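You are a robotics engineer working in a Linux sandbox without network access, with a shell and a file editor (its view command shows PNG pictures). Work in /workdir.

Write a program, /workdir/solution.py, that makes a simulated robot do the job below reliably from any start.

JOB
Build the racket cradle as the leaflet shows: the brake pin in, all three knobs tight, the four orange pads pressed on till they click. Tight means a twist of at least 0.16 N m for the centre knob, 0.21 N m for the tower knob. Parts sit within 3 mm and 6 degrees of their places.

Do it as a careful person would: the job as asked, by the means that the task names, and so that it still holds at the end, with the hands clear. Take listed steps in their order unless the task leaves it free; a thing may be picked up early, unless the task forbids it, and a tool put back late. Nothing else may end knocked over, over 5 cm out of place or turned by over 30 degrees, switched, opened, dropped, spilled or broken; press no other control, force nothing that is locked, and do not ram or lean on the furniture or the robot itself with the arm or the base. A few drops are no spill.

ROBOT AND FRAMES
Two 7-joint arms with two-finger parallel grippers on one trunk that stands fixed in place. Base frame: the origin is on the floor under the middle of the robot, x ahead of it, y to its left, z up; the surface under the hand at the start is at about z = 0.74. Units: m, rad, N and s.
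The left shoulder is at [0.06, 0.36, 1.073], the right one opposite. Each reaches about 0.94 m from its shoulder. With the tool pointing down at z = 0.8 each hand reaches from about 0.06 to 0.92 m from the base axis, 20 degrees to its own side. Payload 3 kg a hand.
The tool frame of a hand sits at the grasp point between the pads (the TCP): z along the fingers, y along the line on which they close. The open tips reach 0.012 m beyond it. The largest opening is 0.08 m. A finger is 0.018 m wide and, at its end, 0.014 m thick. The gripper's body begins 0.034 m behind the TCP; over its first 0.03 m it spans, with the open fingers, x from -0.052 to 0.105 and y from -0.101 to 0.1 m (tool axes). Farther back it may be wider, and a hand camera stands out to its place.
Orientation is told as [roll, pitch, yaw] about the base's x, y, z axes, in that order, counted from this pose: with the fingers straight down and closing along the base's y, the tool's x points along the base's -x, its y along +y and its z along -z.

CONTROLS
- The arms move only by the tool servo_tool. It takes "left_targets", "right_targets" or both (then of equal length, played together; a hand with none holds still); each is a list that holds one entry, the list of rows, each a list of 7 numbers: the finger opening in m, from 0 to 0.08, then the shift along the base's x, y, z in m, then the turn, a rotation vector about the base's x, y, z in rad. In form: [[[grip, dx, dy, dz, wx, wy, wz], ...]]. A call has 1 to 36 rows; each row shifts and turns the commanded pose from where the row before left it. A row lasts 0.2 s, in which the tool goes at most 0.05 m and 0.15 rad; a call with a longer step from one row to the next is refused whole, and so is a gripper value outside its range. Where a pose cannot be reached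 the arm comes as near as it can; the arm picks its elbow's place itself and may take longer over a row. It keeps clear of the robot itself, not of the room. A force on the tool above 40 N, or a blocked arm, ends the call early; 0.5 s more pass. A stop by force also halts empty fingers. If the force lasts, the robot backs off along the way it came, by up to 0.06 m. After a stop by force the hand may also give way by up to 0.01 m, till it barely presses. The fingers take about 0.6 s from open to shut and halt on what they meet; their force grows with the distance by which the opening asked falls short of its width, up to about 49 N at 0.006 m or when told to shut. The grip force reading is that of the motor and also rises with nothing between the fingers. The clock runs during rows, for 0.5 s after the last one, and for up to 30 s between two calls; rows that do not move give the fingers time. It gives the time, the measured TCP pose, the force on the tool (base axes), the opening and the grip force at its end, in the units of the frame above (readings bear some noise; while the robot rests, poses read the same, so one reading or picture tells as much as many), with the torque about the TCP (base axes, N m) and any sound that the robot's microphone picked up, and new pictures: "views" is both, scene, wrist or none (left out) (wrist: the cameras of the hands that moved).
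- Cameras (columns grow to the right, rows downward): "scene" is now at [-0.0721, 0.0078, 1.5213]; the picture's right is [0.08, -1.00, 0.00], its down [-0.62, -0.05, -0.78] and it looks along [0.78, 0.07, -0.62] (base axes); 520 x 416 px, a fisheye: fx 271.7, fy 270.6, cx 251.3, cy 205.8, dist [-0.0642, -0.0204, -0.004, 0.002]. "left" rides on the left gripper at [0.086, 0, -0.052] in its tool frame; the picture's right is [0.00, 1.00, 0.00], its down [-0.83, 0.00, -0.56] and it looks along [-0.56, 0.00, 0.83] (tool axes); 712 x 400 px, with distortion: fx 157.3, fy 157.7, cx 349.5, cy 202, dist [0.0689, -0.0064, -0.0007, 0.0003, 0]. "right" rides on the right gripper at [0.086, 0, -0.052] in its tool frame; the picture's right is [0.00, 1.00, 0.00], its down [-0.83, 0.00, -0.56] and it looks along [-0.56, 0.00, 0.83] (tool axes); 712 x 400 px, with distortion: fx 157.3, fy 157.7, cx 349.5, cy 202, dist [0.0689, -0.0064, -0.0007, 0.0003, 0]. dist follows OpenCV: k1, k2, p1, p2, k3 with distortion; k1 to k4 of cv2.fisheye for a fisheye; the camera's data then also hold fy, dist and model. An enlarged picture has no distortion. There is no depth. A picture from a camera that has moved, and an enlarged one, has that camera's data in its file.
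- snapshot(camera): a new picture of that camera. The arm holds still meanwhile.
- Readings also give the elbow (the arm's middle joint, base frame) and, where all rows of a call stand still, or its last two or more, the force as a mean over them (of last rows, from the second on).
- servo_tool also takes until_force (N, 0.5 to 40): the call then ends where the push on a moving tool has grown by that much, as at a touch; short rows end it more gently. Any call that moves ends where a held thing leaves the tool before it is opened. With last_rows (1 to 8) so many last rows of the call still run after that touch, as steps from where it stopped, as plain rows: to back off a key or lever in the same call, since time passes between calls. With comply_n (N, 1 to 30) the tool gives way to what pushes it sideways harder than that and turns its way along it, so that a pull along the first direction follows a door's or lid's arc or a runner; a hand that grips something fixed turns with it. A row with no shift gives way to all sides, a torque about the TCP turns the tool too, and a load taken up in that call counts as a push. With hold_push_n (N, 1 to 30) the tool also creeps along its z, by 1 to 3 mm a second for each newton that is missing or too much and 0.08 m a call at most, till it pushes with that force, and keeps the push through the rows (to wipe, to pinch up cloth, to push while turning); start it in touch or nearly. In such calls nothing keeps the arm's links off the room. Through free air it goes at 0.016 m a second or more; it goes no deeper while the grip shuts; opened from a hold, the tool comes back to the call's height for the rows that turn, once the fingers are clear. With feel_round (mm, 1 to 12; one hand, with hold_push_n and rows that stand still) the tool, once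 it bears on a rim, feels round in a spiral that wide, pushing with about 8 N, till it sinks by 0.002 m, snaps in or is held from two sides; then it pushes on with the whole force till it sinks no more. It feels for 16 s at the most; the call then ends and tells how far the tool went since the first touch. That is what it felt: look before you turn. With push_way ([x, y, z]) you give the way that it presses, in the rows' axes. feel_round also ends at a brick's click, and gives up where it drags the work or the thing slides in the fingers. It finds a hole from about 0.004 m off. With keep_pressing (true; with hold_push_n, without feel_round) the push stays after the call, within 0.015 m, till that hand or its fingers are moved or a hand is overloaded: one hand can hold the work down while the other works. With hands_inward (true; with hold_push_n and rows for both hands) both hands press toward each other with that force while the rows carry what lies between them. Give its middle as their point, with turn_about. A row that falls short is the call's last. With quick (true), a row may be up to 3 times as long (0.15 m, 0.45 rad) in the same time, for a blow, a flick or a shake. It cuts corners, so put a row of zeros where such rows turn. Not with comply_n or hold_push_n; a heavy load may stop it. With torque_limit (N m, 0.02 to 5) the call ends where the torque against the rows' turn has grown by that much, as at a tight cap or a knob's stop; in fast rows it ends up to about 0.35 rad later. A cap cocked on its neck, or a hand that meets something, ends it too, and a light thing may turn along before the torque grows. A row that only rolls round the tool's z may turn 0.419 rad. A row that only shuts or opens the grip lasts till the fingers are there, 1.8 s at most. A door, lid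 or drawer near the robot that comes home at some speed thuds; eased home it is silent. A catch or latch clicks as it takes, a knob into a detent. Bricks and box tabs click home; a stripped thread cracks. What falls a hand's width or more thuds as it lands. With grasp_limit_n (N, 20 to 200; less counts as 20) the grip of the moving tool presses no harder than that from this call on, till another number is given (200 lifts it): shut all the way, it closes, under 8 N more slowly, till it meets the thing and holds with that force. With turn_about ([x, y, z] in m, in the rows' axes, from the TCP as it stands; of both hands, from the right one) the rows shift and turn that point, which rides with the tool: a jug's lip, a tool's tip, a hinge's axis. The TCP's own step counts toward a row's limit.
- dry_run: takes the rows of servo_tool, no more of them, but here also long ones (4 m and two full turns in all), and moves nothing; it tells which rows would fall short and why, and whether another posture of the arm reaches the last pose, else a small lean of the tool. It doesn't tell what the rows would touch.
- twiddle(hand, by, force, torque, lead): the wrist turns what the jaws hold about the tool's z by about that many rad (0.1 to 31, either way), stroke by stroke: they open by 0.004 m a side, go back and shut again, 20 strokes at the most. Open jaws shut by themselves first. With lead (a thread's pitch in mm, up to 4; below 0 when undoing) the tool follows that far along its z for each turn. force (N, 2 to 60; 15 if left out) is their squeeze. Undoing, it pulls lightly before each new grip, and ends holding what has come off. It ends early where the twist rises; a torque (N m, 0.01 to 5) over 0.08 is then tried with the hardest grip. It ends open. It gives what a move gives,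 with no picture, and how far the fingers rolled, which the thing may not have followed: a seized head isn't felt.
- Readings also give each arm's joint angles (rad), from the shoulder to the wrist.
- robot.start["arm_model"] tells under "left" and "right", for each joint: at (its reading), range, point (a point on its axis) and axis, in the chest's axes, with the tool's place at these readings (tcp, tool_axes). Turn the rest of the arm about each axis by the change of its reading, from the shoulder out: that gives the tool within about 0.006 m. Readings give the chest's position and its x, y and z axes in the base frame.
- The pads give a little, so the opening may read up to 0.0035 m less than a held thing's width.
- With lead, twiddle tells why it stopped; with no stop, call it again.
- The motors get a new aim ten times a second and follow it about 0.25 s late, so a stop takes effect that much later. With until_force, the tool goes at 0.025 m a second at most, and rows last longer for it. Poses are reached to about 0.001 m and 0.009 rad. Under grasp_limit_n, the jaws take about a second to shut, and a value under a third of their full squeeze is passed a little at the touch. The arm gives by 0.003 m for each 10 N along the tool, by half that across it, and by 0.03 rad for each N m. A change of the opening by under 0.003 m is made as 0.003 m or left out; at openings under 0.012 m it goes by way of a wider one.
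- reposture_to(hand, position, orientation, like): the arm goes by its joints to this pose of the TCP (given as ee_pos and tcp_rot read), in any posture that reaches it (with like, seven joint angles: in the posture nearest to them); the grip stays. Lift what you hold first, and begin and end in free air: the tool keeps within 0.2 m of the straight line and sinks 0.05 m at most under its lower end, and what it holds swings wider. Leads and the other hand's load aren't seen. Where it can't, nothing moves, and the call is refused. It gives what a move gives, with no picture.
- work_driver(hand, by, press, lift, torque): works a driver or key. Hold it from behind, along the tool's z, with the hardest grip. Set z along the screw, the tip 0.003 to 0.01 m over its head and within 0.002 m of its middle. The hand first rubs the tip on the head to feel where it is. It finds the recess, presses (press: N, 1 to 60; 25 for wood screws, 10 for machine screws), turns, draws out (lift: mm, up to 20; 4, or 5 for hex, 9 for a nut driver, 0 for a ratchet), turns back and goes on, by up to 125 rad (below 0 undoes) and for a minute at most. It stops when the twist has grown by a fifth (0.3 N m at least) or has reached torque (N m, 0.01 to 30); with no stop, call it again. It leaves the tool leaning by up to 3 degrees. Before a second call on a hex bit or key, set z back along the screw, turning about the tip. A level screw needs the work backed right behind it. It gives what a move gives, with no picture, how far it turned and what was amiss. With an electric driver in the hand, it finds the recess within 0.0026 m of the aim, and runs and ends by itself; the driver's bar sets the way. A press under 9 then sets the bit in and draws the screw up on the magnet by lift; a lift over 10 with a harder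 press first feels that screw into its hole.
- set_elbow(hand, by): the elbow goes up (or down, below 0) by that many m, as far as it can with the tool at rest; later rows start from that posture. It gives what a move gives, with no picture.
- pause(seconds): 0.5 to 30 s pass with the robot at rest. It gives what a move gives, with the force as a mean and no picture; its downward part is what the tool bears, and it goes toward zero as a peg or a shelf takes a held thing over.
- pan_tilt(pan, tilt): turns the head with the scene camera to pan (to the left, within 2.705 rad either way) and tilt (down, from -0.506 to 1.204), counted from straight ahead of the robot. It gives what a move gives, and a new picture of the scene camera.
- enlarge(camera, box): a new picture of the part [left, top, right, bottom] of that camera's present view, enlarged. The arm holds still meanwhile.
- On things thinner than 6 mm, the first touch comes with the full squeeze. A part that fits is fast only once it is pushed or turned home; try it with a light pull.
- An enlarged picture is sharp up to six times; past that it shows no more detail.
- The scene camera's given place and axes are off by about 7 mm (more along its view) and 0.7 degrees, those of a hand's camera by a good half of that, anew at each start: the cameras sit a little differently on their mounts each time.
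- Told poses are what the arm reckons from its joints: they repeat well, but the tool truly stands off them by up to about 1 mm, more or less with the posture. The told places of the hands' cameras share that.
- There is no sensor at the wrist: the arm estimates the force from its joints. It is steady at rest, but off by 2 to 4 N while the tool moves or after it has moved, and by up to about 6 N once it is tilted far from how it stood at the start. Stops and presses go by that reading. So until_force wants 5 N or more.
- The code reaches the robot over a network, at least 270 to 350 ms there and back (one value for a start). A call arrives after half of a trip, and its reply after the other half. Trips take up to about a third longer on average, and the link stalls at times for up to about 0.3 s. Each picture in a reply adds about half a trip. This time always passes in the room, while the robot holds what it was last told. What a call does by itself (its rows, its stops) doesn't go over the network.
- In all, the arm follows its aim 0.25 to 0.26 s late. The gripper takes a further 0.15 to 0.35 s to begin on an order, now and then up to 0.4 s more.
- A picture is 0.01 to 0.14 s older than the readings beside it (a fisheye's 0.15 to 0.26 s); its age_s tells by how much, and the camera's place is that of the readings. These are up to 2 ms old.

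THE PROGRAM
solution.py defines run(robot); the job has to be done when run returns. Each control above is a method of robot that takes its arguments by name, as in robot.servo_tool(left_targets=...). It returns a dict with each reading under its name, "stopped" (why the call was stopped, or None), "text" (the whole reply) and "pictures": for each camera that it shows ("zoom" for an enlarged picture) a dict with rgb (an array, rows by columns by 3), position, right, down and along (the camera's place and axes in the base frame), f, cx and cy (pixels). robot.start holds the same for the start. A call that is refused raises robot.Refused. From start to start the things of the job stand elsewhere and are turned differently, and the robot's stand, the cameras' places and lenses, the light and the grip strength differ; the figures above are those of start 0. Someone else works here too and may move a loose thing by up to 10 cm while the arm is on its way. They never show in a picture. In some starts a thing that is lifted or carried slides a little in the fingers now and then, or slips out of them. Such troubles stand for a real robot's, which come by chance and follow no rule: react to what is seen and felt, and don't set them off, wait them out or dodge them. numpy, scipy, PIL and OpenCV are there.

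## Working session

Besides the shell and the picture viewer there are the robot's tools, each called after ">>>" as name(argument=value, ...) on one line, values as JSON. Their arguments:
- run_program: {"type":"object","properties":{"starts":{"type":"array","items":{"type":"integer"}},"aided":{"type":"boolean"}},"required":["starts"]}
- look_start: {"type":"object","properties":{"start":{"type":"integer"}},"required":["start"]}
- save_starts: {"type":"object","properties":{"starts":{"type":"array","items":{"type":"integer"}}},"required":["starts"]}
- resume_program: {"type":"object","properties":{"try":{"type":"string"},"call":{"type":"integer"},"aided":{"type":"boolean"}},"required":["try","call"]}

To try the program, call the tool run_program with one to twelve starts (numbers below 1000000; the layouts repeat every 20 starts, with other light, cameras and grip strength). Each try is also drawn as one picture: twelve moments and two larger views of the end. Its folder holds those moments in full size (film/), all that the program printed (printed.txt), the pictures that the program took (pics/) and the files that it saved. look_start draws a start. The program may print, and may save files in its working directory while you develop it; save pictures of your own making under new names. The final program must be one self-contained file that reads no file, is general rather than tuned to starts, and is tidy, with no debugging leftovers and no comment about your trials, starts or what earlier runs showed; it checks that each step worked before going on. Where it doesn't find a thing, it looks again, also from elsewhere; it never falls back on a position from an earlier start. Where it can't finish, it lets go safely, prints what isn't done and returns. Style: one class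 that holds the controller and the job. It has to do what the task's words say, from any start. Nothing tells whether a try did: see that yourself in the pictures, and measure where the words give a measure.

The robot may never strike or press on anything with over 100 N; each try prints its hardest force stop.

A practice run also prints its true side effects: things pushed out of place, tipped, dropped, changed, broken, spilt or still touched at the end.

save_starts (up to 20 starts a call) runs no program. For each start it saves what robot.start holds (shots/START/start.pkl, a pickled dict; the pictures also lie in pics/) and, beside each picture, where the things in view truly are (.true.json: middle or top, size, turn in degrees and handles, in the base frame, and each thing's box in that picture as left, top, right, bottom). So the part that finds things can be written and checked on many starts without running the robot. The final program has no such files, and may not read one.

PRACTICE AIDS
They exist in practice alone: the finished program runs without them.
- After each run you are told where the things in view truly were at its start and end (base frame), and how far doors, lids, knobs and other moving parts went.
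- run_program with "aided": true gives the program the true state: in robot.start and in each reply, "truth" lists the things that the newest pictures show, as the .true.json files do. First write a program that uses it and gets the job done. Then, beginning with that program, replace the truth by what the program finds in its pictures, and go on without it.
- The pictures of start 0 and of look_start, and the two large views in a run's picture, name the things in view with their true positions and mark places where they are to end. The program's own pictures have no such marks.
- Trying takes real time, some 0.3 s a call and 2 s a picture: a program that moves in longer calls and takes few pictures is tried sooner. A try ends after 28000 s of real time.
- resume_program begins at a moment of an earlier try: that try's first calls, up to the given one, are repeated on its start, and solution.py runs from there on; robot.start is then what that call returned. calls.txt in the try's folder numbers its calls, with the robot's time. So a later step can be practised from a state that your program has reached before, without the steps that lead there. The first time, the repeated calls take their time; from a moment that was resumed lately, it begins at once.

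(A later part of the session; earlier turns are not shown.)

```bash
cd /workdir; sed -n 780,1120p src/f_job.py
```

```text
    def find_cradle(self, hand):
        """Measures the base and the bar on it from above; if they have been moved, finds them again."""
        for offset in ((-40, 0, 260), (-70, 0, 390), (-50, 190, 300), (-50, -190, 300)):
            view = self.look(hand, centre(self.base), np.array(offset), 0.85 * offset[2])
            if not self.track(view, self.base, 6):
                found = detect(view, 'base', self.loose(), self.bounds, 0.3)
                if not found:
                    continue
                self.carry_along(self.base, found[0].pose)
            for bar in self.of('bar'):
                if bar.carrier:
                    self.track(view, bar, 5)
            return
        raise LookupError('the base is not to be seen')

    def insert(self, hand, carrier, seat):
        """Lowers the held part onto its rod or into its hole and lets go; the seat is given in the carrier's frame."""
        fit = FITS[hand.held.kind]

        def above(height):
            return shifted(carrier.pose @ seat @ inverse(hand.grasp), height * UP)

        def height():
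            return self.tool(hand)[2, 3] - above(0)[2, 3]

        for _ in range(4):
            self.aim_at(hand, carrier, apply(carrier.pose @ seat, np.zeros(3)) + fit.entry * UP, above(fit.entry + 25))
            self.travel(hand, above(fit.entry + 22))
            self.measure_grasp(hand)
            end = max(fit.short - 1, 1 + overlap(self.ground(2), apply(above(0), hand_points(hand.room, hand.held_width))))
            if end > fit.on or not self.reaches(hand, above(end), self.ground(2)):
                raise RuntimeError(f'the {hand.held.kind} has slid too far in the fingers')
            self.move(hand, above(fit.entry + 14), step=6)
            self.feel_down(hand, above(fit.entry + 5), step=3)
            self.feel_down(hand, above(end), step=2)
            if height() > (fit.short + 3 if hand.held.kind in KNOBS else fit.on):
                self.play(hand, [self.tool(hand)] * 2, hold_push_n=8, feel_round=4, push_way=[0, 0, -1])
                if max(fit.on, end + 3) < height() < fit.entry - 3:
                    self.feel_down(hand, shifted(self.tool(hand), (end - height()) * UP), force=10, step=2)
            if height() < fit.on + 1 or not self.draw_up(hand, fit.entry + 12 - height()):
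                part = self.let_go(hand, 20 if is_round(hand.held.kind) else 35)
                part.carrier, part.seat = carrier, seat
                return part
        raise RuntimeError(f'the {hand.held.kind} does not go on')

    def aim_at(self, hand, carrier, point, hover):
        """Measures the carrier with the hand as it will stand over the point, but drawn aside so that the point shows."""
        ground, points = self.ground(10), self.outline_points(hand)
        back, aside = unit(cross(hover[:3, 1], UP)), unit(hover[:3, 1] * (1, 1, 0))
        screens = [Record(shape=hand_shape(self.width(hand)), pose=np.eye(4)), copied(hand.held, pose=hand.grasp)]
        options = []
        for by, side, up in itertools.product((65, 30, 0, -40), (0, -45, 45, -90, 90), (15, 60)):
            pose = shifted(hover, by * back + side * aside + up * UP)
            pose = shifted(pose, np.clip(10 + overlap(ground, apply(pose, points)), 0, 100) * UP)
            view = Record(**vars(hand.lens), pose=pose @ hand.camera,
                          screens=[copied(screen, pose=pose @ screen.pose) for screen in screens])
            shown = apply(carrier.pose, visible_edges(view, carrier, self.things)[:, :3])
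            way = unit(point - view.pose[:3, 3])
            worth = np.exp(-norm(shown - point) / 40).sum() * (way @ view.pose[:3, 2] > 0.78) * way[2] ** 2
            options.append((-worth / (1 + norm((pose - hover)[:3, 3]) / 150), pose))
        pose = next((pose for _, pose in sorted(options, key=lambda option: option[0])
                     if self.reaches(hand, pose, ground)), hover)
        for _ in range(2):
            try:
                self.travel(hand, pose)
            except RuntimeError:
                hand.barred += [hover] if hand.held else []
                raise
            before = carrier.pose
            if self.track(self.picture(hand, point - 15 * UP, 110 if carrier is self.base else 60), carrier, 2):
                return
            self.find_cradle(hand)
            change = carrier.pose @ inverse(before)
            pose, point = change @ pose, apply(change, point)

    def height_over(self, part):
        """Looks at a part on its rod and tells how far it stands above its seat; None if it isn't there.

        A part that seems to stand high is also seen from the other side.
        """
        hand, seat, heights = self.busy or self.hand_near(centre(part)), part.carrier.pose @ part.seat, []
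        others, entry, middle = self.without(part), FITS[part.kind].entry, apply(seat, part.shape.middle)
        outward = unit((seat[:3, 3] - centre(self.base) - (1, 0, 0)) * (1, 1, 0))
        tips, tilt = ((0, -0.05, -0.1), 0.04) if part.kind in TIPPING else ((0,), 0.02)
        for side in (cross(UP, outward), -cross(UP, outward), outward):
            view = self.look(hand, middle, 130 * UP + 85 * side, max(part.shape.radius + 25, 60))
            self.track(view, part.carrier, 2)
            seat = part.carrier.pose @ part.seat
            trials = [copied(part, pose=shifted(turned(seat, tip * seat[:3, 1], middle * (1, 1, 0) + seat[2, 3] * UP), up * UP))
                      for tip in tips for up in np.arange(0, entry + 4, 2.0)]
            trials.sort(key=lambda trial: -edge_support(view, trial, others, 2.0)[0])
            for trial in trials[:3]:
                refine([view], trial, [0.8, 0.8, 3, tilt, tilt, 0.3 if is_round(part.kind) else 0.06],
                       reaches_for(view, trial, 2.5), others)
            best = max(trials[:3], key=lambda trial: rate([view], trial, others))
            if best.score > SURE and norm((best.pose - seat)[:2, 3]) < 3:
                heights.append(centre(best)[2] - middle[2])
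                part.pose = shifted(best.pose, (max(0, np.mean(heights)) - heights[-1]) * UP)
                if len(heights) == 2 or heights[0] < FITS[part.kind].short + 2:
                    break
        return np.mean(heights) if heights else None

    def from_above(self, point, opening, sweep=(0,), line=np.zeros(3), tilts=(0,)):
        """A hand and a pose at a point in which it has room, also when turned by the angles of the sweep.

        The fingers close along the line, if one is given and room allows.
        """
        ground, roomy, outer, options = self.ground(2), self.ground(6), hand_points(opening), []
        for hand, yaw, tilt in itertools.product(self.hands, np.arange(24) * np.pi / 12, tilts):
            tools = np.array([frame(point, tool_axes(yaw + angle, tilt)) for angle in sweep])
            points = np.vstack([apply(tool, outer) for tool in tools])
            rise = max(0, overlap(ground, points) + 1)
            cost = rise + max(0, overlap(roomy, points)) / 20 + self.effort(hand, tools).max() + 6 * abs(tilt)
            options.append((cost + 2 * abs(tools[0, :3, 0] @ line) + (hand is not self.busy), rise, hand, tools))
        for cost, rise, hand, tools in sorted(options, key=lambda option: option[0]):
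            if cost < 20 and all(self.reaches(hand, tool, ground) for tool in tools):
                return hand, shifted(tools[0], rise * UP)
        raise RuntimeError('no hand has room there')

    def press(self, top, opening, force):
        """Presses on the top of a part with the fingertips; a far-stretched arm gives a long way before it bears down."""
        hand, tool = self.from_above(top + 14 * UP, opening, tilts=(0, 0.25, -0.25, 0.5, -0.5))
        hand.opening = opening
        self.travel(hand, shifted(tool, (35 if opening else 12) * UP))
        self.feel_down(hand, shifted(tool, UP), step=4)
        self.feel_down(hand, shifted(tool, -36 * UP), force=force, step=1.1)
        self.lift(hand, 40)

    def tighten(self, knob, height):
        """Runs a knob down its thread, in strokes that keep the fingers clear of its neighbours; tells whether it got tight.

        Where the cradle gives way, the hand circles round the knob in a stroke; the next one begins on that circle's middle.
        """
        opening, across = 2 * knob.shape.corners[:, 0].max() + 15, knob.carrier.pose[:3, 1] * (knob.carrier is not self.base)
        hand, tool = self.from_above(apply(knob.pose, (0, 0, 16)) - height * UP, opening, np.linspace(0, -STROKE, 5), across)
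        hand.opening, chord = opening, (np.eye(3) - rot(0, 0, -STROKE))[:2, :2]
        self.travel(hand, shifted(tool, (height + 25) * UP))
        if any(self.feel_down(hand, shifted(tool, (height + up) * UP), step=step) > 4 for up, step in ((10, 4), (0, 2.5))):
            self.lift(hand, 25)
            return False
        for count in range(1, 36):
            start = self.tool(hand)
            text = self.call('twiddle', hand=hand.name, by=STROKE, force=25, torque=TIGHT, lead=PITCH)['text']
            hand.opening = max(opening, self.width(hand))
            if 'torque asked for' in text or 'hold nothing' in text:
                break
            miss = np.r_[np.linalg.solve(chord, (self.tool(hand) - start)[:2, 3]) + (start - tool)[:2, 3], 0]
            tool = shifted(tool, unit(miss) * np.clip(norm(miss) - 1.2, 0, 5))
            goal = shifted(tool, max(0, height - count * PITCH * STROKE / (2 * np.pi)) * UP)
            if self.play(hand, poses_between(self.tool(hand), goal), until_force=9)['stopped']:
                break
        self.jaws(hand, opening)
        self.lift(hand, 25)
        return 'torque asked for' in text

    # The job

    def fetch(self, kind, carrier, seat):
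        """Gets a part of the kind into a hand, held so that it can go to its seat."""
        slack, short = FITS[kind].slack, FITS[kind].short
        for _ in range(10):
            seats = shifted(carrier.pose @ seat, short * UP) @ likenesses(kind)
            self.search(kind)
            parts = self.sure(kind)
            parts = [part for part in parts if norm(centre(part) - seats[0, :3, 3]) < part.shape.radius + 25] or parts
            plans = [self.plan(part, seats, slack) for part in parts]
            index = min(range(len(parts)), key=lambda i: plans[i].cost if plans[i] else BLOCKED + lean(parts[i].pose))
            part = self.inspect(plans[index].hand if plans[index] else self.hand_near(centre(parts[index])), parts[index])
            if plan := part and self.plan(part, seats, slack):
                self.take(part, plan)
                return plan
            if part:
                self.rearrange(part, seats)
        raise RuntimeError(f'the {kind} could not be brought to hand')

    def rearrange(self, part, seats):
        """Brings a part that can't go straight to its seat to a better place, or else puts a neighbour out of its way."""
        def onward(there):
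            cost = 2 * self.cost_of(there, seats, self.without(part))
            return min(cost, 12) if lean(there.pose) < lean(part.pose) - 0.8 else cost

        if plan := self.stopover(part, onward):
            self.put_down(part, plan)
        elif plan := part.kind == 'bar' and self.haul(part, seats):
            self.drag(part, plan)
        elif not (any(self.put_aside(thing, centre(part)) for thing in (*self.hindrances(part), part)) or self.coax(part)):
            raise RuntimeError(f'no way is found to take the {part.kind}')

    def put_aside(self, part, shunned):
        """Moves a loose part away from a point, to where it can be taken later; tells whether there was a way to."""
        plan = self.stopover(part, self.access, shunned)
        if plan:
            part = self.inspect(plan.hand, part)
            plan = part and self.stopover(part, self.access, shunned)
        if plan:
            self.put_down(part, plan)
        return bool(plan)

    def clear_site(self):
        """Moves those loose parts aside that the bar would come down on, or that the cradle would shut in as it grows."""
        bar = next(thing for thing in self.foreseen(len(STEPS)) if thing.kind == 'bar')
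        for part in self.loose():
            if part.kind == 'bar' or part.score < SURE or norm(centre(part) - centre(self.base)) > 320 + part.shape.radius:
                continue
            struck = not bar.carrier and overlap(widened(height_map([part]), 12), apply(bar.pose, bar.shape.skin)) > -4
            later = self.access(part)
            if struck or later > 2.5 and later > 1 + self.cost_of(part, part.pose[None], self.without(*self.loose())):
                self.put_aside(part, centre(self.base))

    def place_base(self):
        """Slides the base, if need be, to where all of the cradle will be within reach."""
        for _ in range(3):
            plan = self.base_shift()
            if not plan:
                return
            self.attempt(self.drag, self.base, plan)
            self.base.pose = frame(np.r_[self.base.pose[:2, 3], TABLE], rot(0, 0, heading(self.base.pose)))
            self.things = self.without(self.base) + [self.base]
            self.find_cradle(plan.hand)

    def mount(self, kind, carrier, upright):
        """Puts a part on its seat, given in the frame of the thing that carries it, and makes sure that it sits."""
        part = None
        self.left.barred, self.right.barred = [], []
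        for _ in range(8):
            try:
                if not (part and part.carrier):
                    self.clear_site()
                    plan, self.clicks = self.fetch(kind, carrier, upright), 0
                    part = self.insert(plan.hand, carrier, inverse(carrier.pose) @ shifted(plan.seat, -FITS[kind].short * UP))
                return self.secure(part, upright)
            except RuntimeError as setback:
                print(f'{kind}: {setback}; trying again')
                self.recover()
        raise LookupError(f'the {kind} could not be put on')

    def secure(self, part, upright):
        """Checks that a part sits on its seat, and presses or screws it home as its kind needs."""
        kind, tight = part.kind, False
        for attempt in range(6):
            height = self.height_over(part)
            if height is None:
                self.find_cradle(self.busy)
                height = self.height_over(part)
            if height is None:
                part.carrier = None
                self.forget(part)
                raise RuntimeError(f'the {kind} is not on its seat')
            fast = tight if kind in KNOBS else self.clicks > 0 or kind != 'pad'
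            if fast and height < (3 if kind in TIPPING else 2.2 + 0.4 * attempt):
                return part
            if height > FITS[kind].entry - 3 or attempt == 5:
                break
            if kind in KNOBS:
                tight = self.tighten(part, max(height, 0))
                self.flatten(part)
                self.find_cradle(self.busy)
            else:
                point, opening = PRESSES[kind]
                top = apply(part.carrier.pose @ upright, point) + height * UP
                self.press(top, opening, min(39, 27 + 6 * attempt if kind == 'pad' else 12 + 5 * attempt))
        if height < 4.5:
            self.doubts.append(f'{kind} (it is on, but was not felt or heard to go home)')
            return part
        part.carrier, part.score = None, 1.0
        raise RuntimeError(f'the {kind} is stuck above its seat')

    def square_bar(self):
        """Turns the bar back in line with the base, by a tower knob, if it has crept round in the play of its pin."""
        bar, = self.of('bar')
        for _ in range(3):
            self.find_cradle(self.busy)
            askew = (heading(bar.pose) - heading(self.base.pose) + QUARTER_TURN) % HALF_TURN - QUARTER_TURN
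            if not 0.012 < abs(askew) < 0.07:
                return
            knob = min(self.of('tower knob'), key=lambda knob: norm((centre(knob) - (480, 0, 0))[:2]))
            hand, tool = self.from_above(apply(knob.pose, (0, 0, 18)), 47, line=bar.pose[:3, 1])
            hand.opening = 47
            self.travel(hand, shifted(tool, 25 * UP))
            if self.feel_down(hand, tool, step=3) < 3:
                self.jaws(hand, 0, grasp_limit_n=20)
                goal = turned(self.tool(hand), -(askew + 0.004 * np.sign(askew)) * UP, centre(bar))
                self.play(hand, poses_between(self.tool(hand), goal, 1.5), until_force=15)
                self.jaws(hand, 47, grasp_limit_n=200)
            self.lift(hand, 25)

    def flatten(self, knob):
        """Notes that what lies under a tightened knob lies flat."""
        for thing in self.things:
            if thing.kind in TIPPING and thing.carrier and norm((thing.pose - knob.pose)[:2, 3]) < 10:
                thing.pose = thing.carrier.pose @ thing.seat

    def recover(self):
        """Puts what a hand still holds back where it was taken, or else on a free spot."""
        for hand in self.hands:
            part = hand.held
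            if not part:
                continue
            ground = self.ground(2)
            places = [hand.source] + [place for pose in (hand.source, self.tool(hand) @ hand.grasp)
                                      for place in self.free_places(part, pose[:3, :3])]
            for place in places:
                tool = shifted(place @ inverse(hand.grasp), 6 * UP)
                if (hand.held and apply(place, part.shape.corners)[:, 2].min() < TABLE + 16
                        and overlap(ground, apply(tool, self.outline_points(hand))) < 0 and self.reaches(hand, tool, ground)):
                    try:
                        self.travel(hand, shifted(tool, 35 * UP))
                        self.set_down(hand, place)
                    except RuntimeError as setback:
                        print(f'{part.kind}: {setback}')
            if hand.held:
                self.feel_down(hand, frame(self.tool(hand)[:3, 3] * (1, 1, 0) + TABLE * UP, self.tool(hand)[:3, :3]))
                self.let_go(hand)

    def attempt(self, action, *arguments):
        """Carries out an action; if it fails, says why and empties the hands."""
        try:
            action(*arguments)
        except (LookupError, RuntimeError, self.robot.Refused) as trouble:
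            print(f'Broke off: {trouble}.')
            self.recover()

    def assemble(self):
        self.survey()
        self.find_cradle(self.busy)
        self.place_base()
        for kind, carrier, seat in STEPS[len(self.cradle):]:
            self.cradle.append(self.mount(kind, self.cradle[carrier], seat))
        self.square_bar()

    def build(self):
        self.attempt(self.assemble)
        if self.busy:
            self.attempt(self.park, self.busy)
        undone = self.doubts + [kind for kind, _, _ in STEPS[max(1, len(self.cradle)):]]
        print(f'Not done: {", ".join(undone)}.' if undone else 'The cradle is built.')


def run(robot):
    CradleBuilder(robot).build()
```

```bash
cd /workdir; cat src/e_reach.py
```

```text
# ----------------------------------------------------------------------------- reach and clearance

CELL = 2.0
MAP_CORNER = np.array([-300.0, -900.0])
MAP_SIZE = (800, 950)
BLOCKED = 3000.0


def arm_chain(model, start):
    chest = frame(np.array(start['chest position']) * 1000, np.array(start['chest axes']).T)
    axes = unit(np.array(model['axis']) @ chest[:3, :3].T)
    skew = np.cross(np.eye(3), axes[:, None])
    tool = frame(np.array(model['tcp']) * 1000, Rotation.from_matrix(np.array(model['tool_axes']).T).as_matrix())
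    return Record(zero=np.array(model['at']), limits=np.array(model['range']), axes=axes, skew=skew,
                  square=skew @ skew, points=apply(chest, np.array(model['point']) * 1000), tool=chest @ tool)


def forward(chain, joints):
    """The tool's pose, and a point on each joint's axis with its direction."""
    angles = (joints - chain.zero)[:, None, None]
    turns = np.eye(3) + np.sin(angles) * chain.skew + (1 - np.cos(angles)) * chain.square
    matrix, shift, points, axes = np.eye(3), np.zeros(3), np.zeros((7, 3)), np.zeros((7, 3))
    for i in range(7):
        points[i], axes[i] = matrix @ chain.points[i] + shift, matrix @ chain.axes[i]
        matrix = matrix @ turns[i]
        shift = points[i] - matrix @ chain.points[i]
    return frame(shift, matrix) @ chain.tool, points, axes


def posture_of(chain, joints):
    tool, points, axes = forward(chain, joints)
    return Record(joints=joints, tool=tool, points=points, axes=axes)


def solve(chain, joints, pose, spare, free=np.ones(7)):
    """The posture that reaches a pose with the least motion of the free joints, or None if it is near a limit."""
    for _ in range(12):
        posture = posture_of(chain, joints)
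        turn = pose[:3, :3] @ posture.tool[:3, :3].T
        miss = np.r_[(pose - posture.tool)[:3, 3] / 1000, (turn - turn.T)[[2, 0, 1], [1, 2, 0]] / 2]
        if np.abs(miss).max() < 1e-3:
            room = np.ptp(chain.limits, axis=1) / 2 - np.abs(joints - chain.limits.mean(1))
            return posture if min(room.min(), joints[3] - 0.55) > spare else None
        slopes = np.hstack([cross(posture.axes, posture.tool[:3, 3] - posture.points) / 1000, posture.axes]) * free[:, None]
        step = slopes @ np.linalg.solve(slopes.T @ slopes + 1e-4 * np.eye(6), miss)
        joints = joints + step / max(1, np.abs(step).max() / 0.5)
    return None


def elbow_up(chain, pose, spare=0.12):
    """The posture that reaches a pose with the elbow straight above the line from shoulder to wrist, or None."""
    way = pose[:3, 3] - 207 * pose[:3, 2] - chain.points[1]
    bearing, middle = np.arctan2(way[1], way[0]), chain.limits[6].mean()
    roll = (np.arctan2(-pose[0, 1], pose[1, 1]) - bearing) * np.sign(chain.axes[6, 2])
    roll = (roll - middle + np.pi) % (2 * np.pi) - np.pi + middle
    guess = np.array([bearing * np.sign(chain.axes[0, 2]), 0.2, 0, 2, 0, 1, roll])
    return solve(chain, guess, pose, spare, np.arange(7) != 2)


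def follow(chain, joints, poses):
    """The postures in which the arm goes through the poses by itself, or None if it can't."""
    postures = []
    for pose in poses:
        postures.append(solve(chain, postures[-1].joints if postures else joints, pose, 0.02))
        if not postures[-1]:
            return None
    return postures


def poses_between(start, end, step=48.0, turn=0.145):
    shift, spin = (end - start)[:3, 3], rotvec(end[:3, :3] @ start[:3, :3].T)
    count = max(1, int(np.ceil(max(norm(shift) / step, norm(spin) / turn))))
    return [frame(start[:3, 3] + share * shift, rot(*share * spin) @ start[:3, :3])
            for share in np.arange(1, count + 1) / count]


def raised(pose, level):
    return shifted(pose, max(0, level - pose[2, 3]) * UP)


def tool_axes(yaw, tilt=0.0):
    """The tool turned about the vertical; a positive tilt lowers its camera and lifts its fingers."""
    return rot(0, 0, yaw) @ rot(0, -tilt, 0) @ FINGERS_DOWN


def slant(tools):
    return np.arccos(np.clip(-tools[..., 2, 2], -1, 1))


def stretch(chain, tools):
    """The distance from the shoulder to the wrist."""
    to_flange = tools[..., :3, 3] - 207 * tools[..., :3, 2] - chain.points[1]
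    along = (to_flange * tools[..., :3, 2]).sum(-1)
    return np.hypot(along, np.sqrt(np.maximum(norm(to_flange) ** 2 - along ** 2, 0)) - 88)


def box_points(x, y, z, pitch=7.0):
    """Points all over the faces of a box."""
    low, high = np.transpose([x, y, z])
    ticks = [np.linspace(a, b, int(np.ceil((b - a) / pitch)) + 1) for a, b in zip(low, high)]
    points = np.stack(np.meshgrid(*ticks), -1).reshape(-1, 3)
    return points[((points == low) | (points == high)).any(1)]


PALM = np.vstack([box_points((-21, 21), (-102, 102), (-43, -36)), box_points((-31, 31), (-102, 102), (-100, -58), 11),
                  box_points((-54, -34), (-19, 19), (-84, -45), 10), box_points((30, 90), (-10, 10), (-80, -60), 10),
                  box_points((76, 108), (-14, 14), (-76, -45), 9), box_points((-45, 45), (-45, 45), (-170, -105), 22)])
FINGER = np.vstack([box_points((-9, 9), (0, 14.2), (-7, 12), 5), box_points((-10, 10), (6, 20.5), (-17, -16), 5),
                    box_points((-10.5, 10.5), (9, 26.5), (-26, -25), 6)])
HAND_CORNERS = np.vstack([box_points((-31, 31), (-102, 102), (-100, -36), 110), box_points((80, 108), (-14, 14), (-76, -45), 40)])
BALL = 58 * np.vstack([np.c_[circle(np.cos(dip), count=count), np.full(count, -np.sin(dip))]
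                       for dip, count in ((0, 24), (0.68, 20), (0.98, 14), (1.25, 8), (QUARTER_TURN, 1))])


def hand_points(*openings):
    return np.vstack([PALM] + [(FINGER + (0, opening / 2, 0)) * (1, side, 1) for opening in openings for side in (-1, 1)])


def link_points(posture):
    """Points on the underside and the flanks of the arm; near the wrist, the forearm bows toward the robot's middle."""
    upper_arm, elbow, wrist, flange = posture.points[[2, 3, 5, 6]]
    inward = posture.axes[5] * posture.axes[0, 2]
    middles = [upper_arm] + [flange - back * posture.tool[:3, 2] for back in (15, 80, 135)]
    middles += [wrist + share * (elbow - wrist) + bow * inward
                for share, bow in ((0, 0), (0, 75), (0.18, 70), (0.36, 40), (0.5, 0), (0.75, 0), (1, 0))]
    return (np.array(middles)[:, None] + BALL).reshape(-1, 3)


def height_map(things):
    """The height of the highest surface over each cell of the table."""
    ground = np.full(MAP_SIZE, TABLE, np.float32)
    for thing in things:
        for solid in thing.shape.solids:
            corners = apply(thing.pose, solid.corners)
            cells = np.clip((corners[:, :2] - MAP_CORNER) / CELL, 0, np.array(MAP_SIZE) - 2)
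            low, high = cells.min(0).astype(int), cells.max(0).astype(int) + 2
            mask = cv2.fillConvexPoly(np.zeros(high - low, np.uint8),
                                      cv2.convexHull(((cells - low)[:, ::-1] * 8).astype(np.int32)), 1, cv2.LINE_8, 3)
            spots = (np.argwhere(mask) + low) * CELL + MAP_CORNER - thing.pose[:2, 3]
            normals = solid.normals @ thing.pose[:3, :3].T
            roof = normals[:, 2] > 0.2
            tops = thing.pose[2, 3] + ((solid.offsets[roof] - spots @ normals[roof, :2].T) / normals[roof, 2]).min(1)
            window = ground[low[0]:high[0], low[1]:high[1]]
            window[mask > 0] = np.maximum(window[mask > 0], np.minimum(tops, corners[:, 2].max()))
    return ground


def widened(ground, margin):
    size = 2 * round(margin / CELL) + 1
    return cv2.dilate(ground, np.ones((size, size), np.uint8))


def under(ground, points):
    cells = np.clip(np.rint((points[:, :2] - MAP_CORNER) / CELL).astype(int), 0, np.array(MAP_SIZE) - 1)
    return ground[cells[:, 0], cells[:, 1]]


def overlap(ground, points):
    """How far the points would have to rise to be clear of everything under them."""
    return float((under(ground, points) - points[:, 2]).max())


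def alike(one, other):
    """Tells whether two poses are turned much the same way, and stand about above one another."""
    return norm((one - other)[:2, 3]) < 30 and np.abs(one - other)[:3, :3].max() < 0.25


# ---------------------------------------------------------------------------------- grips and seats

X, Y, Z = np.eye(3)

# The leaflet's steps in their order: the part, the number of the step whose part carries it, and its seat on that.
STEPS = [('base', None, None), ('ring', 0, frame(40 * Z)), ('bar', 0, frame(49 * Z)), ('pin', 0, frame((55, 0, 22))),
         ('centre knob', 0, frame(61 * Z))]
STEPS += [(kind, 2, frame(axes=rot(0, 0, yaw)) @ frame((x, 0, z)))
          for kind, x, z in (('block', 149, 12), ('arm', 160, 62), ('support', 160, 72), ('tower knob', 160, 84))
          for yaw in (0, HALF_TURN)]
STEPS += [('pad', arm, frame((-66.4, y, 40.6))) for arm in (7, 8) for y in (-88.5, 88.5)]

# Where a part can be held, best first: the point, the line on which the fingers close (None: any diameter), the width.
HOLDS = {'ring': [((0, 0, 4.5), None, 46)],
         'bar': [((0, 0, 6), Y, 45), ((-25, 0, 6), Y, 45), ((25, 0, 6), Y, 45)],
         'pin': [((0, 0, z), None, 18) for z in (49, 53, 44)] + [((0, 0, z), None, 8) for z in (24, 16)],
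         'centre knob': [((0, 0, 12), None, 38)],
         'tower knob': [((0, 0, 12), None, 32)],
         'block': [((0, 0, z), axis, width) for z in (47, 25, 3) for axis, width in ((Y, 32), (X, 46))]
         + [((0, 0, 25), Z, 50)],
         'arm': [((-10, 0, 5), X, 48), ((3, 0, 5), Y, 40)],
         'support': [((-10, 0, 6), Y, 26), ((0, 0, 6), Y, 26), ((-50, 0, 42), Y, 17), ((-20.5, 0, 6), X, 69),
                     ((-20.5, 0, 12), X, 69), ((-11, 0, 6), Z, 12)],
         'pad': [((0, 0, 16), None, 24), ((0, 0, 20), None, 24)]}
# Further holds that only serve to move a part about on the table.
SPARE_HOLDS = {'pin': [((0, 0, 28.5), Z, 57), ((0, 0, 8), None, 8)], 'pad': [((0, 0, 13.5), Z, 27)],
               'arm': [((10, 0, 4), Y, 40)] + [((-66.4, side * 88.5, 28), None, 12) for side in (-1, 1)],
               'ring': [((0, 0, 4.5), Z, 9)], 'centre knob': [((0, 0, 9), Z, 18)], 'tower knob': [((0, 0, 9), Z, 18)]}
BOSS_HOLDS = [((0, 0, 40), None, 47)]
ROD_HOLDS = [((side * 149.5, 0, 70), X, 29) for side in (-1, 1)]

# Heights above its seat: where a part meets its rod, below which it is surely on, where it stops short of the seat
# until it is screwed or pressed on; and how much sooner than that it may be let go, to slide down by itself.
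FITS = {kind: Record(entry=entry, on=on, short=short, slack=slack) for kind, (entry, on, short, slack) in {
    'ring': (39, 14, 0, 3), 'bar': (30, 6, 0, 1), 'pin': (39, 19, 0, 15), 'centre knob': (18, 12, 6, 3),
    'block': (89, 25, 0, 14), 'arm': (39, 15, 0, 4), 'support': (29, 8.5, 0, 6), 'tower knob': (17, 12.5, 7, 3),
    'pad': (15.5, 11, 3, 3)}.items()}
# Where the fingertips press a part home, and how wide they stand open to straddle its rods.
PRESSES = {'ring': ((0, 0, 9), 25), 'bar': ((0, 0, 12), 25), 'pin': ((0, 0, 57), 0), 'block': ((0, 0, 50), 21),
           'arm': ((-11, 0, 10), 22), 'support': ((-11, 0, 12), 18), 'pad': ((0, 0, 27), 0)}
# These overhang the block, and may tip forward on their rods until the tower knob clamps them.
TIPPING = ('arm', 'support')
KNOBS = ('centre knob', 'tower knob')
SOFT = ('pad',)


def is_round(kind):
    return HOLDS[kind][0][1] is None


def likenesses(kind):
    """The turns that leave a part looking the same."""
    count = 24 if is_round(kind) else 2 if kind in ('bar', 'block') else 1
    turns = [frame(axes=rot(0, 0, 2 * np.pi * i / count)) for i in range(count)]
    if kind in ('ring', 'block'):
        turns += [turned(turn, (HALF_TURN, 0, 0), SHAPES[kind].middle) for turn in turns]
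    return np.array(turns)


def all_holds(kind):
    return HOLDS[kind] + SPARE_HOLDS.get(kind, [])


def grips_of(part, holds, ground):
    """The tool poses in which the hand has room to take the part from above, each with a cost."""
    own = height_map([part])
    maps = [(extra, gap, np.maximum(widened(ground, margin), widened(own, 2)), widened(ground, margin))
            for extra, gap, margin in ((0, 7, 5), (0.6, 5, 2), (1.6, 3.2, 2))]
    grips = []
    for rank, (point, axis, width) in enumerate(holds):
        if axis is not None:
            lines = [part.pose[:3, :3] @ axis]
        elif 0.25 < lean(part.pose) < HALF_TURN - 0.25:
            lines = [unit(cross(part.pose[:3, 2], UP))]
        else:
            lines = [part.pose[:3, :3] @ rot(0, 0, np.pi * i / 12) @ X for i in range(12)]
        hands = {gap: (hand_points(min(80, width + 2 * gap)), hand_points(width)[len(PALM):]) for _, gap, *_ in maps}
        for line in [side * line for line in lines if abs(line[2]) < 0.3 for side in (-1, 1)]:
            down = downward(line)
            square = np.arctan2(cross(down, -part.pose[:3, 2]) @ line, -down @ part.pose[:3, 2])
            for tilt in (square if abs(square) < 0.8 else 0, *np.outer((-1, 1), (0.2, 0.4, 0.55, 0.7, 0.82)).ravel()):
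                along = rot(*tilt * line) @ down
                tool = frame(apply(part.pose, point), np.column_stack([cross(line, along), line, along]))
                for extra, gap, with_part, without in maps:
                    opened, shut = hands[gap]
                    rise = max(0, 1.2 + max(overlap(with_part, apply(tool, opened)), overlap(without, apply(tool, shut))))
                    if rise < 9.6 * np.cos(tilt) + 8 * abs(np.sin(tilt)):
                        grips.append(Record(tool=shifted(tool, rise * UP), width=width, point=np.array(point, float),
                                            opening=min(80, width + 2 * gap),
                                            cost=0.25 * rank + extra + 0.04 * rise + 1.5 * abs(tilt)))
                        break
    return grips
```

```bash
cd /workdir; ls runs | tail -15; ls dev | tr '\n' ' '; echo; cat dev/lg.py dev/stats.py dev/mk.py; cat dev/appendix.py
```

```text
028_start12
028_start13
029_start20
029_start21
029_start22
029_start23
029_start24
029_start25
029_start26
029_start33
029_start35
029_start37
030_start26
031_start26
032_start26
__pycache__ appendix.py colours.pkl dbg.py drop.py ds.py ed.py exp_head.py fixtures.pkl g0.py kin.py lg.py m1.py m2.py m3.py m4.py m5.py m6.py m7.py meas.py mk.py mo.py mounts.pkl rb.py sheet.py show.py sim.py st.py stats.py stuck.pkl stuck.py t1.py t10.py t11.py t12.py t2.py t20.py t21.py t22.py t23.py t23v.py t24.py t25.py t26.py t3.py t4.py t5.py t6.py t7.py t8.py t9.py truth.py vis.py x1.py x_cam.py x_coax.py 
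"""lg.py RUN [from step] [to step] [v]: condensed log"""
import sys,re
L=open('/workdir/runs/%s/log.txt'%sys.argv[1]).read().split('\n')
a=int(sys.argv[2]) if len(sys.argv)>2 else -1; b=int(sys.argv[3]) if len(sys.argv)>3 else 99; v='v' in sys.argv[4:]
step=-1
for l in L:
    s=l.strip()
    m=re.match(r'=== STEP (\d+)',s)
    if m: step=int(m.group(1))
    if not a<=step<=b or s.startswith(('end ','found ')): continue
    if s.startswith('>') and not s.startswith(('> put_down','> stopover','> press','> tighten','> recover','> find_cradle','> overlook')): continue
    if s.startswith(('< overlook','< fetch','< mount','< from_above','< take','< let_go','< inspect pin(')) and not v: continue
    if s.startswith('#'):
        if 'picture' in s:
            if v: print(s)
            continue
        plain=re.match(r'#\d+ t\d+ (repostu|servo_t) \w \d+  \(',s)
        if plain and not v and re.search(r'ey-?\d+ *$',s): continue
        s=re.sub(r' q3 \S+ ey\S+','',s).replace("'until_force'","uf").replace('servo_t ','')
    s=s.replace(' | ','|').replace('yaw ','y').replace('slant ','s').replace('lean ','l')
    print(s[:330])
"""stats.py RUNPREFIX: per start the steps that needed feel_round / presses, heights, errors"""
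import sys,glob,re,collections
for d in sorted(glob.glob('/workdir/runs/%s_start*'%sys.argv[1]),key=lambda d:int(d.split('start')[1])):
    out=[];cur=None
    for l in open(d+'/log.txt'):
        s=l.strip(); m=re.match(r'=== STEP (\d+) (.*) resume',s)
        if m: cur=[m.group(2).replace('centre ','c').replace('tower ','t')[:5]]; out.append(cur)
        if cur is None: continue
        if 'feel_round' in s:
            m=re.search(r'first touch: \[(.*?)\]',s); v=[float(x)*1000 for x in m.group(1).split(',')] if m else [0,0,0]
            cur.append('f%.1f'%((v[0]**2+v[1]**2)**.5))
        if s.startswith('> press'): cur.append('P')
        if s.startswith('> put_down'): cur.append('D')
        if s.startswith('> recover'): cur.append('R')
        if 'heard' in s: cur.append(s.split('heard: ')[1].split()[0][:2].upper())
        if s.startswith('< height_over'):
            w=s.split()[2]; cur.append('h%.1f'%float(w) if re.match(r'-?\d',w) else 'h?')
    print(d.split('/')[-1],' | '.join(' '.join(c[:12]) for c in out))
"""mk.py [final] [resume=path] [stop=n] : builds solution.py from src"""
import sys,glob,subprocess
code=''.join(open(f).read() for f in sorted(glob.glob('/workdir/src/*.py')))
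open('/workdir/build.py','w').write(code)
a=dict(x.split('=') if '=' in x else (x,1) for x in sys.argv[1:])
if 'final' not in a:
    app=open('/workdir/dev/appendix.py').read()
    if 'resume' in a: app=app.replace('RESUME = None','RESUME = %r'%('/workdir/runs/'+a['resume']))
    if 'stop' in a: app=app.replace('STOP_AFTER = None','STOP_AFTER = '+a['stop'])
    code+=app
    if 'extra' in a: code+=open('/workdir/dev/'+a['extra']).read()
compile(code,'solution.py','exec')
open('/workdir/solution.py','w').write(code)
print('built',len(code.split('\n')),'lines',a)


# ---- development appendix (not part of the final program)
import functools, os, pickle, time, traceback
STOP_AFTER = None
LOG = open('log.txt', 'w')
DEPTH = [0]


def say(*a):
    print('  ' * DEPTH[0] + ' '.join(str(x) for x in a), file=LOG, flush=True)


def ps(T):
    R = T[:3, :3]
    return '(%.1f %.1f %.1f | yaw %.1f lean %.1f)' % (*T[:3, 3], np.degrees(np.arctan2(R[1, 0], R[0, 0])), np.degrees(lean(T)))


def ts(T):
    R = T[:3, :3]
    return '(%.1f %.1f %.1f | yaw %.1f slant %.1f)' % (*T[:3, 3], np.degrees(np.arctan2(-R[0, 1], R[1, 1])), np.degrees(slant(T)))


def short(x):
    if isinstance(x, Record):
        if hasattr(x, 'chain'): return x.name
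        if hasattr(x, 'kind'): return '%s%s s%.2f' % (x.kind, ps(x.pose), getattr(x, 'score', 0))
        if hasattr(x, 'grip'): return 'plan[%s c%.2f take%s w%d o%d early%.1f seat%s]' % (x.hand.name, x.cost, ts(x.grip.tool), x.grip.width, x.grip.opening, x.early, ps(x.seat))
        return 'rec'
    if isinstance(x, np.ndarray):
        return (ts(x) if x[2, 2] < -0.3 else ps(x)) if x.shape == (4, 4) else str(np.round(x, 1).tolist()) if x.size < 7 else 'arr%s' % (x.shape,)
    if isinstance(x, (float, np.floating)): return '%.2f' % x
    if isinstance(x, (list, tuple)): return '[' + ', '.join(short(y) for y in x[:5]) + ']'
    if callable(x): return 'fn'
    return str(x)


def draw(v, things, scale=1):
    im = np.ascontiguousarray((255 * (v.rgb / 255) ** .75).astype(np.uint8)[:, :, ::-1])
    for t in things:
        E = visible_edges(v, t, things)
        if not len(E): continue
        m = match_edges(v, t.pose, E, 2)
        for u, w, d in zip(m.pixels, m.weight, m.miss):
            cv2.circle(im, tuple(int(x) for x in u * 16), 14, (255, 255, 0) if w > .2 and abs(d) < 1.2 else (255, 0, 255), -1, cv2.LINE_AA, 4)
    return im


class Dev(CradleBuilder):
    count = 0
    pending = None
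    usual = set('clock|chest position|chest axes|head pan, tilt'.split('|')) | {a + b for a in ('left_', 'right_') for b in 'ee_pos|tcp_rot|force|torque|gripper_width|grip_force|joint angles|elbow'.split('|')}
    shots = []

    def __init__(self, robot):
        if robot.start['clock'] > 1:
            self.robot, self.readings = robot, dict(robot.start)
        else:
            super().__init__(robot)

    def flush(self):
        if self.pending:
            v, tag = self.pending
            held = [copied(h.held, pose=v.screens[0].pose @ h.grasp) for h in self.hands if h.held and h.name == v.hand]
            rec = dict(told=v.told, n=v.n, tag=tag, hand=v.hand, mount=inverse(v.told) @ v.pose, tool=v.screens[0].pose, width=v.width, tint=v.tint, call=v.call, truth=v.truth,
                       things=[(t.kind, t.pose.copy(), t.score, bool(t.carrier)) for t in self.things], held=[(t.kind, t.pose) for t in held], bounds=self.bounds)
            self.shots.append(rec)
            pickle.dump(self.shots, open('shots.pkl', 'wb'))
            self.pending = None

    def call(self, control, **a):
        self.flush()
        Dev.count += 1
        try:
            r = super().call(control, **a)
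        except Exception as e:
            say('#%d' % Dev.count, control, 'REFUSED', e)
            raise
        self.last = r
        if control not in ('enlarge', 'pause'):
            n = a.get('hand') or ('left' if 'left_targets' in a else 'right')
            h = self.left if n == 'left' else self.right
            rows = a.get(n + '_targets', [[]])[0]
            opts = {k: v for k, v in a.items() if not k.endswith('targets') and k not in ('hand', 'like', 'position', 'orientation')}
            extra = [l for l in r['text'].split('\n') if l.strip() and (l.split(':')[0] not in self.usual) and not l.startswith(('truth', 'stopped')) and 'joints allow' not in l and 'mean force' not in l and 'stops so far' not in l and not l.startswith('hardest press')]
            say('#%d t%.0f' % (Dev.count, r['clock']), control[:7], n[0], len(rows), opts or '', ts(self.tool(h)), 'w%.1f' % self.width(h),
                'F%s' % np.round(r[n + '_force']).astype(int).tolist(), 'Tz%.2f' % r[n + '_torque'][2], 'q3 %.2f ey%.0f' % (r[n + '_joint angles'][2], r[n + '_elbow'][1] * 1000), (r['stopped'] or '').replace('the force on the tool changed by as much as was asked', 'TOUCH').split('; the commanded')[0], ' | '.join(extra)[:400])
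        return r

    def picture(self, hand, *a, **k):
        v = super().picture(hand, *a, **k)
        v.n, v.hand, v.width, v.tint, v.call, v.truth = len(self.shots), hand.name, self.width(hand), hand.tint, Dev.count, self.last.get('truth')
        tag = '/'.join(f.name for f in traceback.extract_stack() if f.name not in ('wrapped', 'picture', 'run', 'build', 'look', 'mount') and 'solution' in f.filename)
        self.pending = v, tag
        say('#%d picture %d' % (Dev.count, v.n), tag)
        if v.truth:
            now = {(t['name'].split()[-1], tuple(np.round(np.array(t['centre']) * 1000).astype(int).tolist()), int(t['yaw']), int(t['tilt'])) for t in v.truth if 'centre' in t}
            if getattr(Dev, 'truths', None) and now - Dev.truths: say('TRUE', '; '.join('%s %s y%d t%d' % t for t in now - Dev.truths))
            Dev.truths = getattr(Dev, 'truths', set()) | now
        return v

    def mount(self, kind, *a, **k):
        self.flush()
        n = sum(bool(t.carrier) for t in self.things)
        state = {k: v for k, v in vars(self).items() if k not in ('robot', 'last', 'pending')}
        state['readings'] = {k: v for k, v in self.readings.items() if k not in ('pictures', 'truth')}
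        pickle.dump(state, open('state_%04d.pkl' % Dev.count, 'wb'))
        say('=== STEP', n, kind, 'resume at call', Dev.count, 'cpu %.0f' % time.process_time())
        if STOP_AFTER is not None and n >= STOP_AFTER:
            raise LookupError('dev stop')
        return super().mount(kind, *a, **k)

    def survey(self):
        if self.robot.start['clock'] > 1:
            import glob
            def miss(f):
                r = pickle.load(open(f, 'rb'))['readings']
                return sum(np.abs(np.subtract(r[k], self.robot.start[k])).sum() for k in ('left_joint angles', 'right_joint angles')) + abs(r['clock'] - self.robot.start['clock']) / 1000
            RESUME = min(glob.glob('/workdir/runs/*_%s/state_*.pkl' % os.getcwd().split('_')[-1])[::-1], key=miss)
            say('resumed from', RESUME, miss(RESUME))
            self.last_seen, self.blanks = {k: [] for k in PARTS}, {k: [] for k in PARTS}
            vars(self).update(pickle.load(open(RESUME, 'rb')))
            self.readings.update(self.robot.start)
            Dev.count = int(RESUME[-8:-4])
            for t in self.things: t.shape = SHAPES[t.kind]
            for h in self.hands: h.bias = getattr(h, 'bias', np.zeros(3))
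            self.clicks = 0
            for t in self.things:
                if t.kind in TIPPING and t.carrier and getattr(t, 'seat', None) is None:
                    x = np.sign(apply(inverse(t.carrier.pose), t.pose[:3, 3])[0])
                    t.seat = frame((160 * x, 0, 62 if t.kind == 'arm' else 72), rot(0, 0, 0 if x > 0 else np.pi))
            for t in self.of('tower knob'):
                if t.carrier: self.flatten(t)
            return
        super().survey()
        for h in self.hands: say('mount', h.name, np.round(h.mount[:3, 3], 2), np.round(rotvec(h.mount[:3, :3]) * 1000, 1), h.tint)
        say('bounds', self.bounds.round().tolist())
        for t in self.things: say('  found', short(t))


def traced(name):
    f = getattr(Dev, name)

    @functools.wraps(f)
    def wrapped(self, *a, **k):
        say('>', name, *[short(x) for x in a])
        DEPTH[0] += 1
        t = time.process_time()
        try:
            r = f(self, *a, **k)
        except Exception as e:
            say('!', type(e).__name__, e)
            raise
        finally:
            DEPTH[0] -= 1
        after = [short(x) for x in a if isinstance(x, Record) and hasattr(x, 'kind')] if name in AFTER else []
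        if name == 'measure_grasp': after = [ps(self.tool(a[0]) @ a[0].grasp), 'in tool', np.round(a[0].grasp[:3, 3], 2), np.round(np.degrees(rotvec(a[0].grasp[:3, :3] @ FINGERS_DOWN)), 1), 'bias', np.round(a[0].bias, 1)]
        if name == 'gauge_grasp': after = ['bias', np.round(a[0].bias, 2), 'in tool', np.round(a[0].grasp[:3, 3], 2)]
        if r is not None or after or time.process_time() - t > 1:
            say('<', name, '' if r is None else short(r), *after, 'cpu %.1f' % (time.process_time() - t) if time.process_time() - t > 1 else '')
        return r
    setattr(Dev, name, wrapped)


AFTER = ('inspect', 'track', 'height_over', 'take')
QUIET = set('missing credible sure take_tint assemble attempt foreseen touches outlets plan viewpoint access cost_of in_reach free_places withdraw arrive draw_up check_hold has_room reaches legs route swing_to call tool joints width play move feel_down lift jaws ground posture_for outline_points routes picture hand_near of loose without effort new_hand carry_along steps build travel look flush survey free_spots'.split())
for _name in [n for n in dir(CradleBuilder) if not n.startswith('_') and n not in QUIET and callable(getattr(CradleBuilder, n)) and not isinstance(vars(CradleBuilder).get(n), staticmethod)]:
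    traced(_name)


def run(robot):
    dev = Dev(robot)
    try:
        dev.build()
    except Exception:
        say(traceback.format_exc())
        print(traceback.format_exc()[-700:])
    dev.flush()
    for t in dev.things: say('  end', short(t))
    import resource
    print('calls', Dev.count, 'clock %.0f' % dev.readings['clock'], 'cpu %.0f' % time.process_time(), 'MB', resource.getrusage(0).ru_maxrss // 1000)
```

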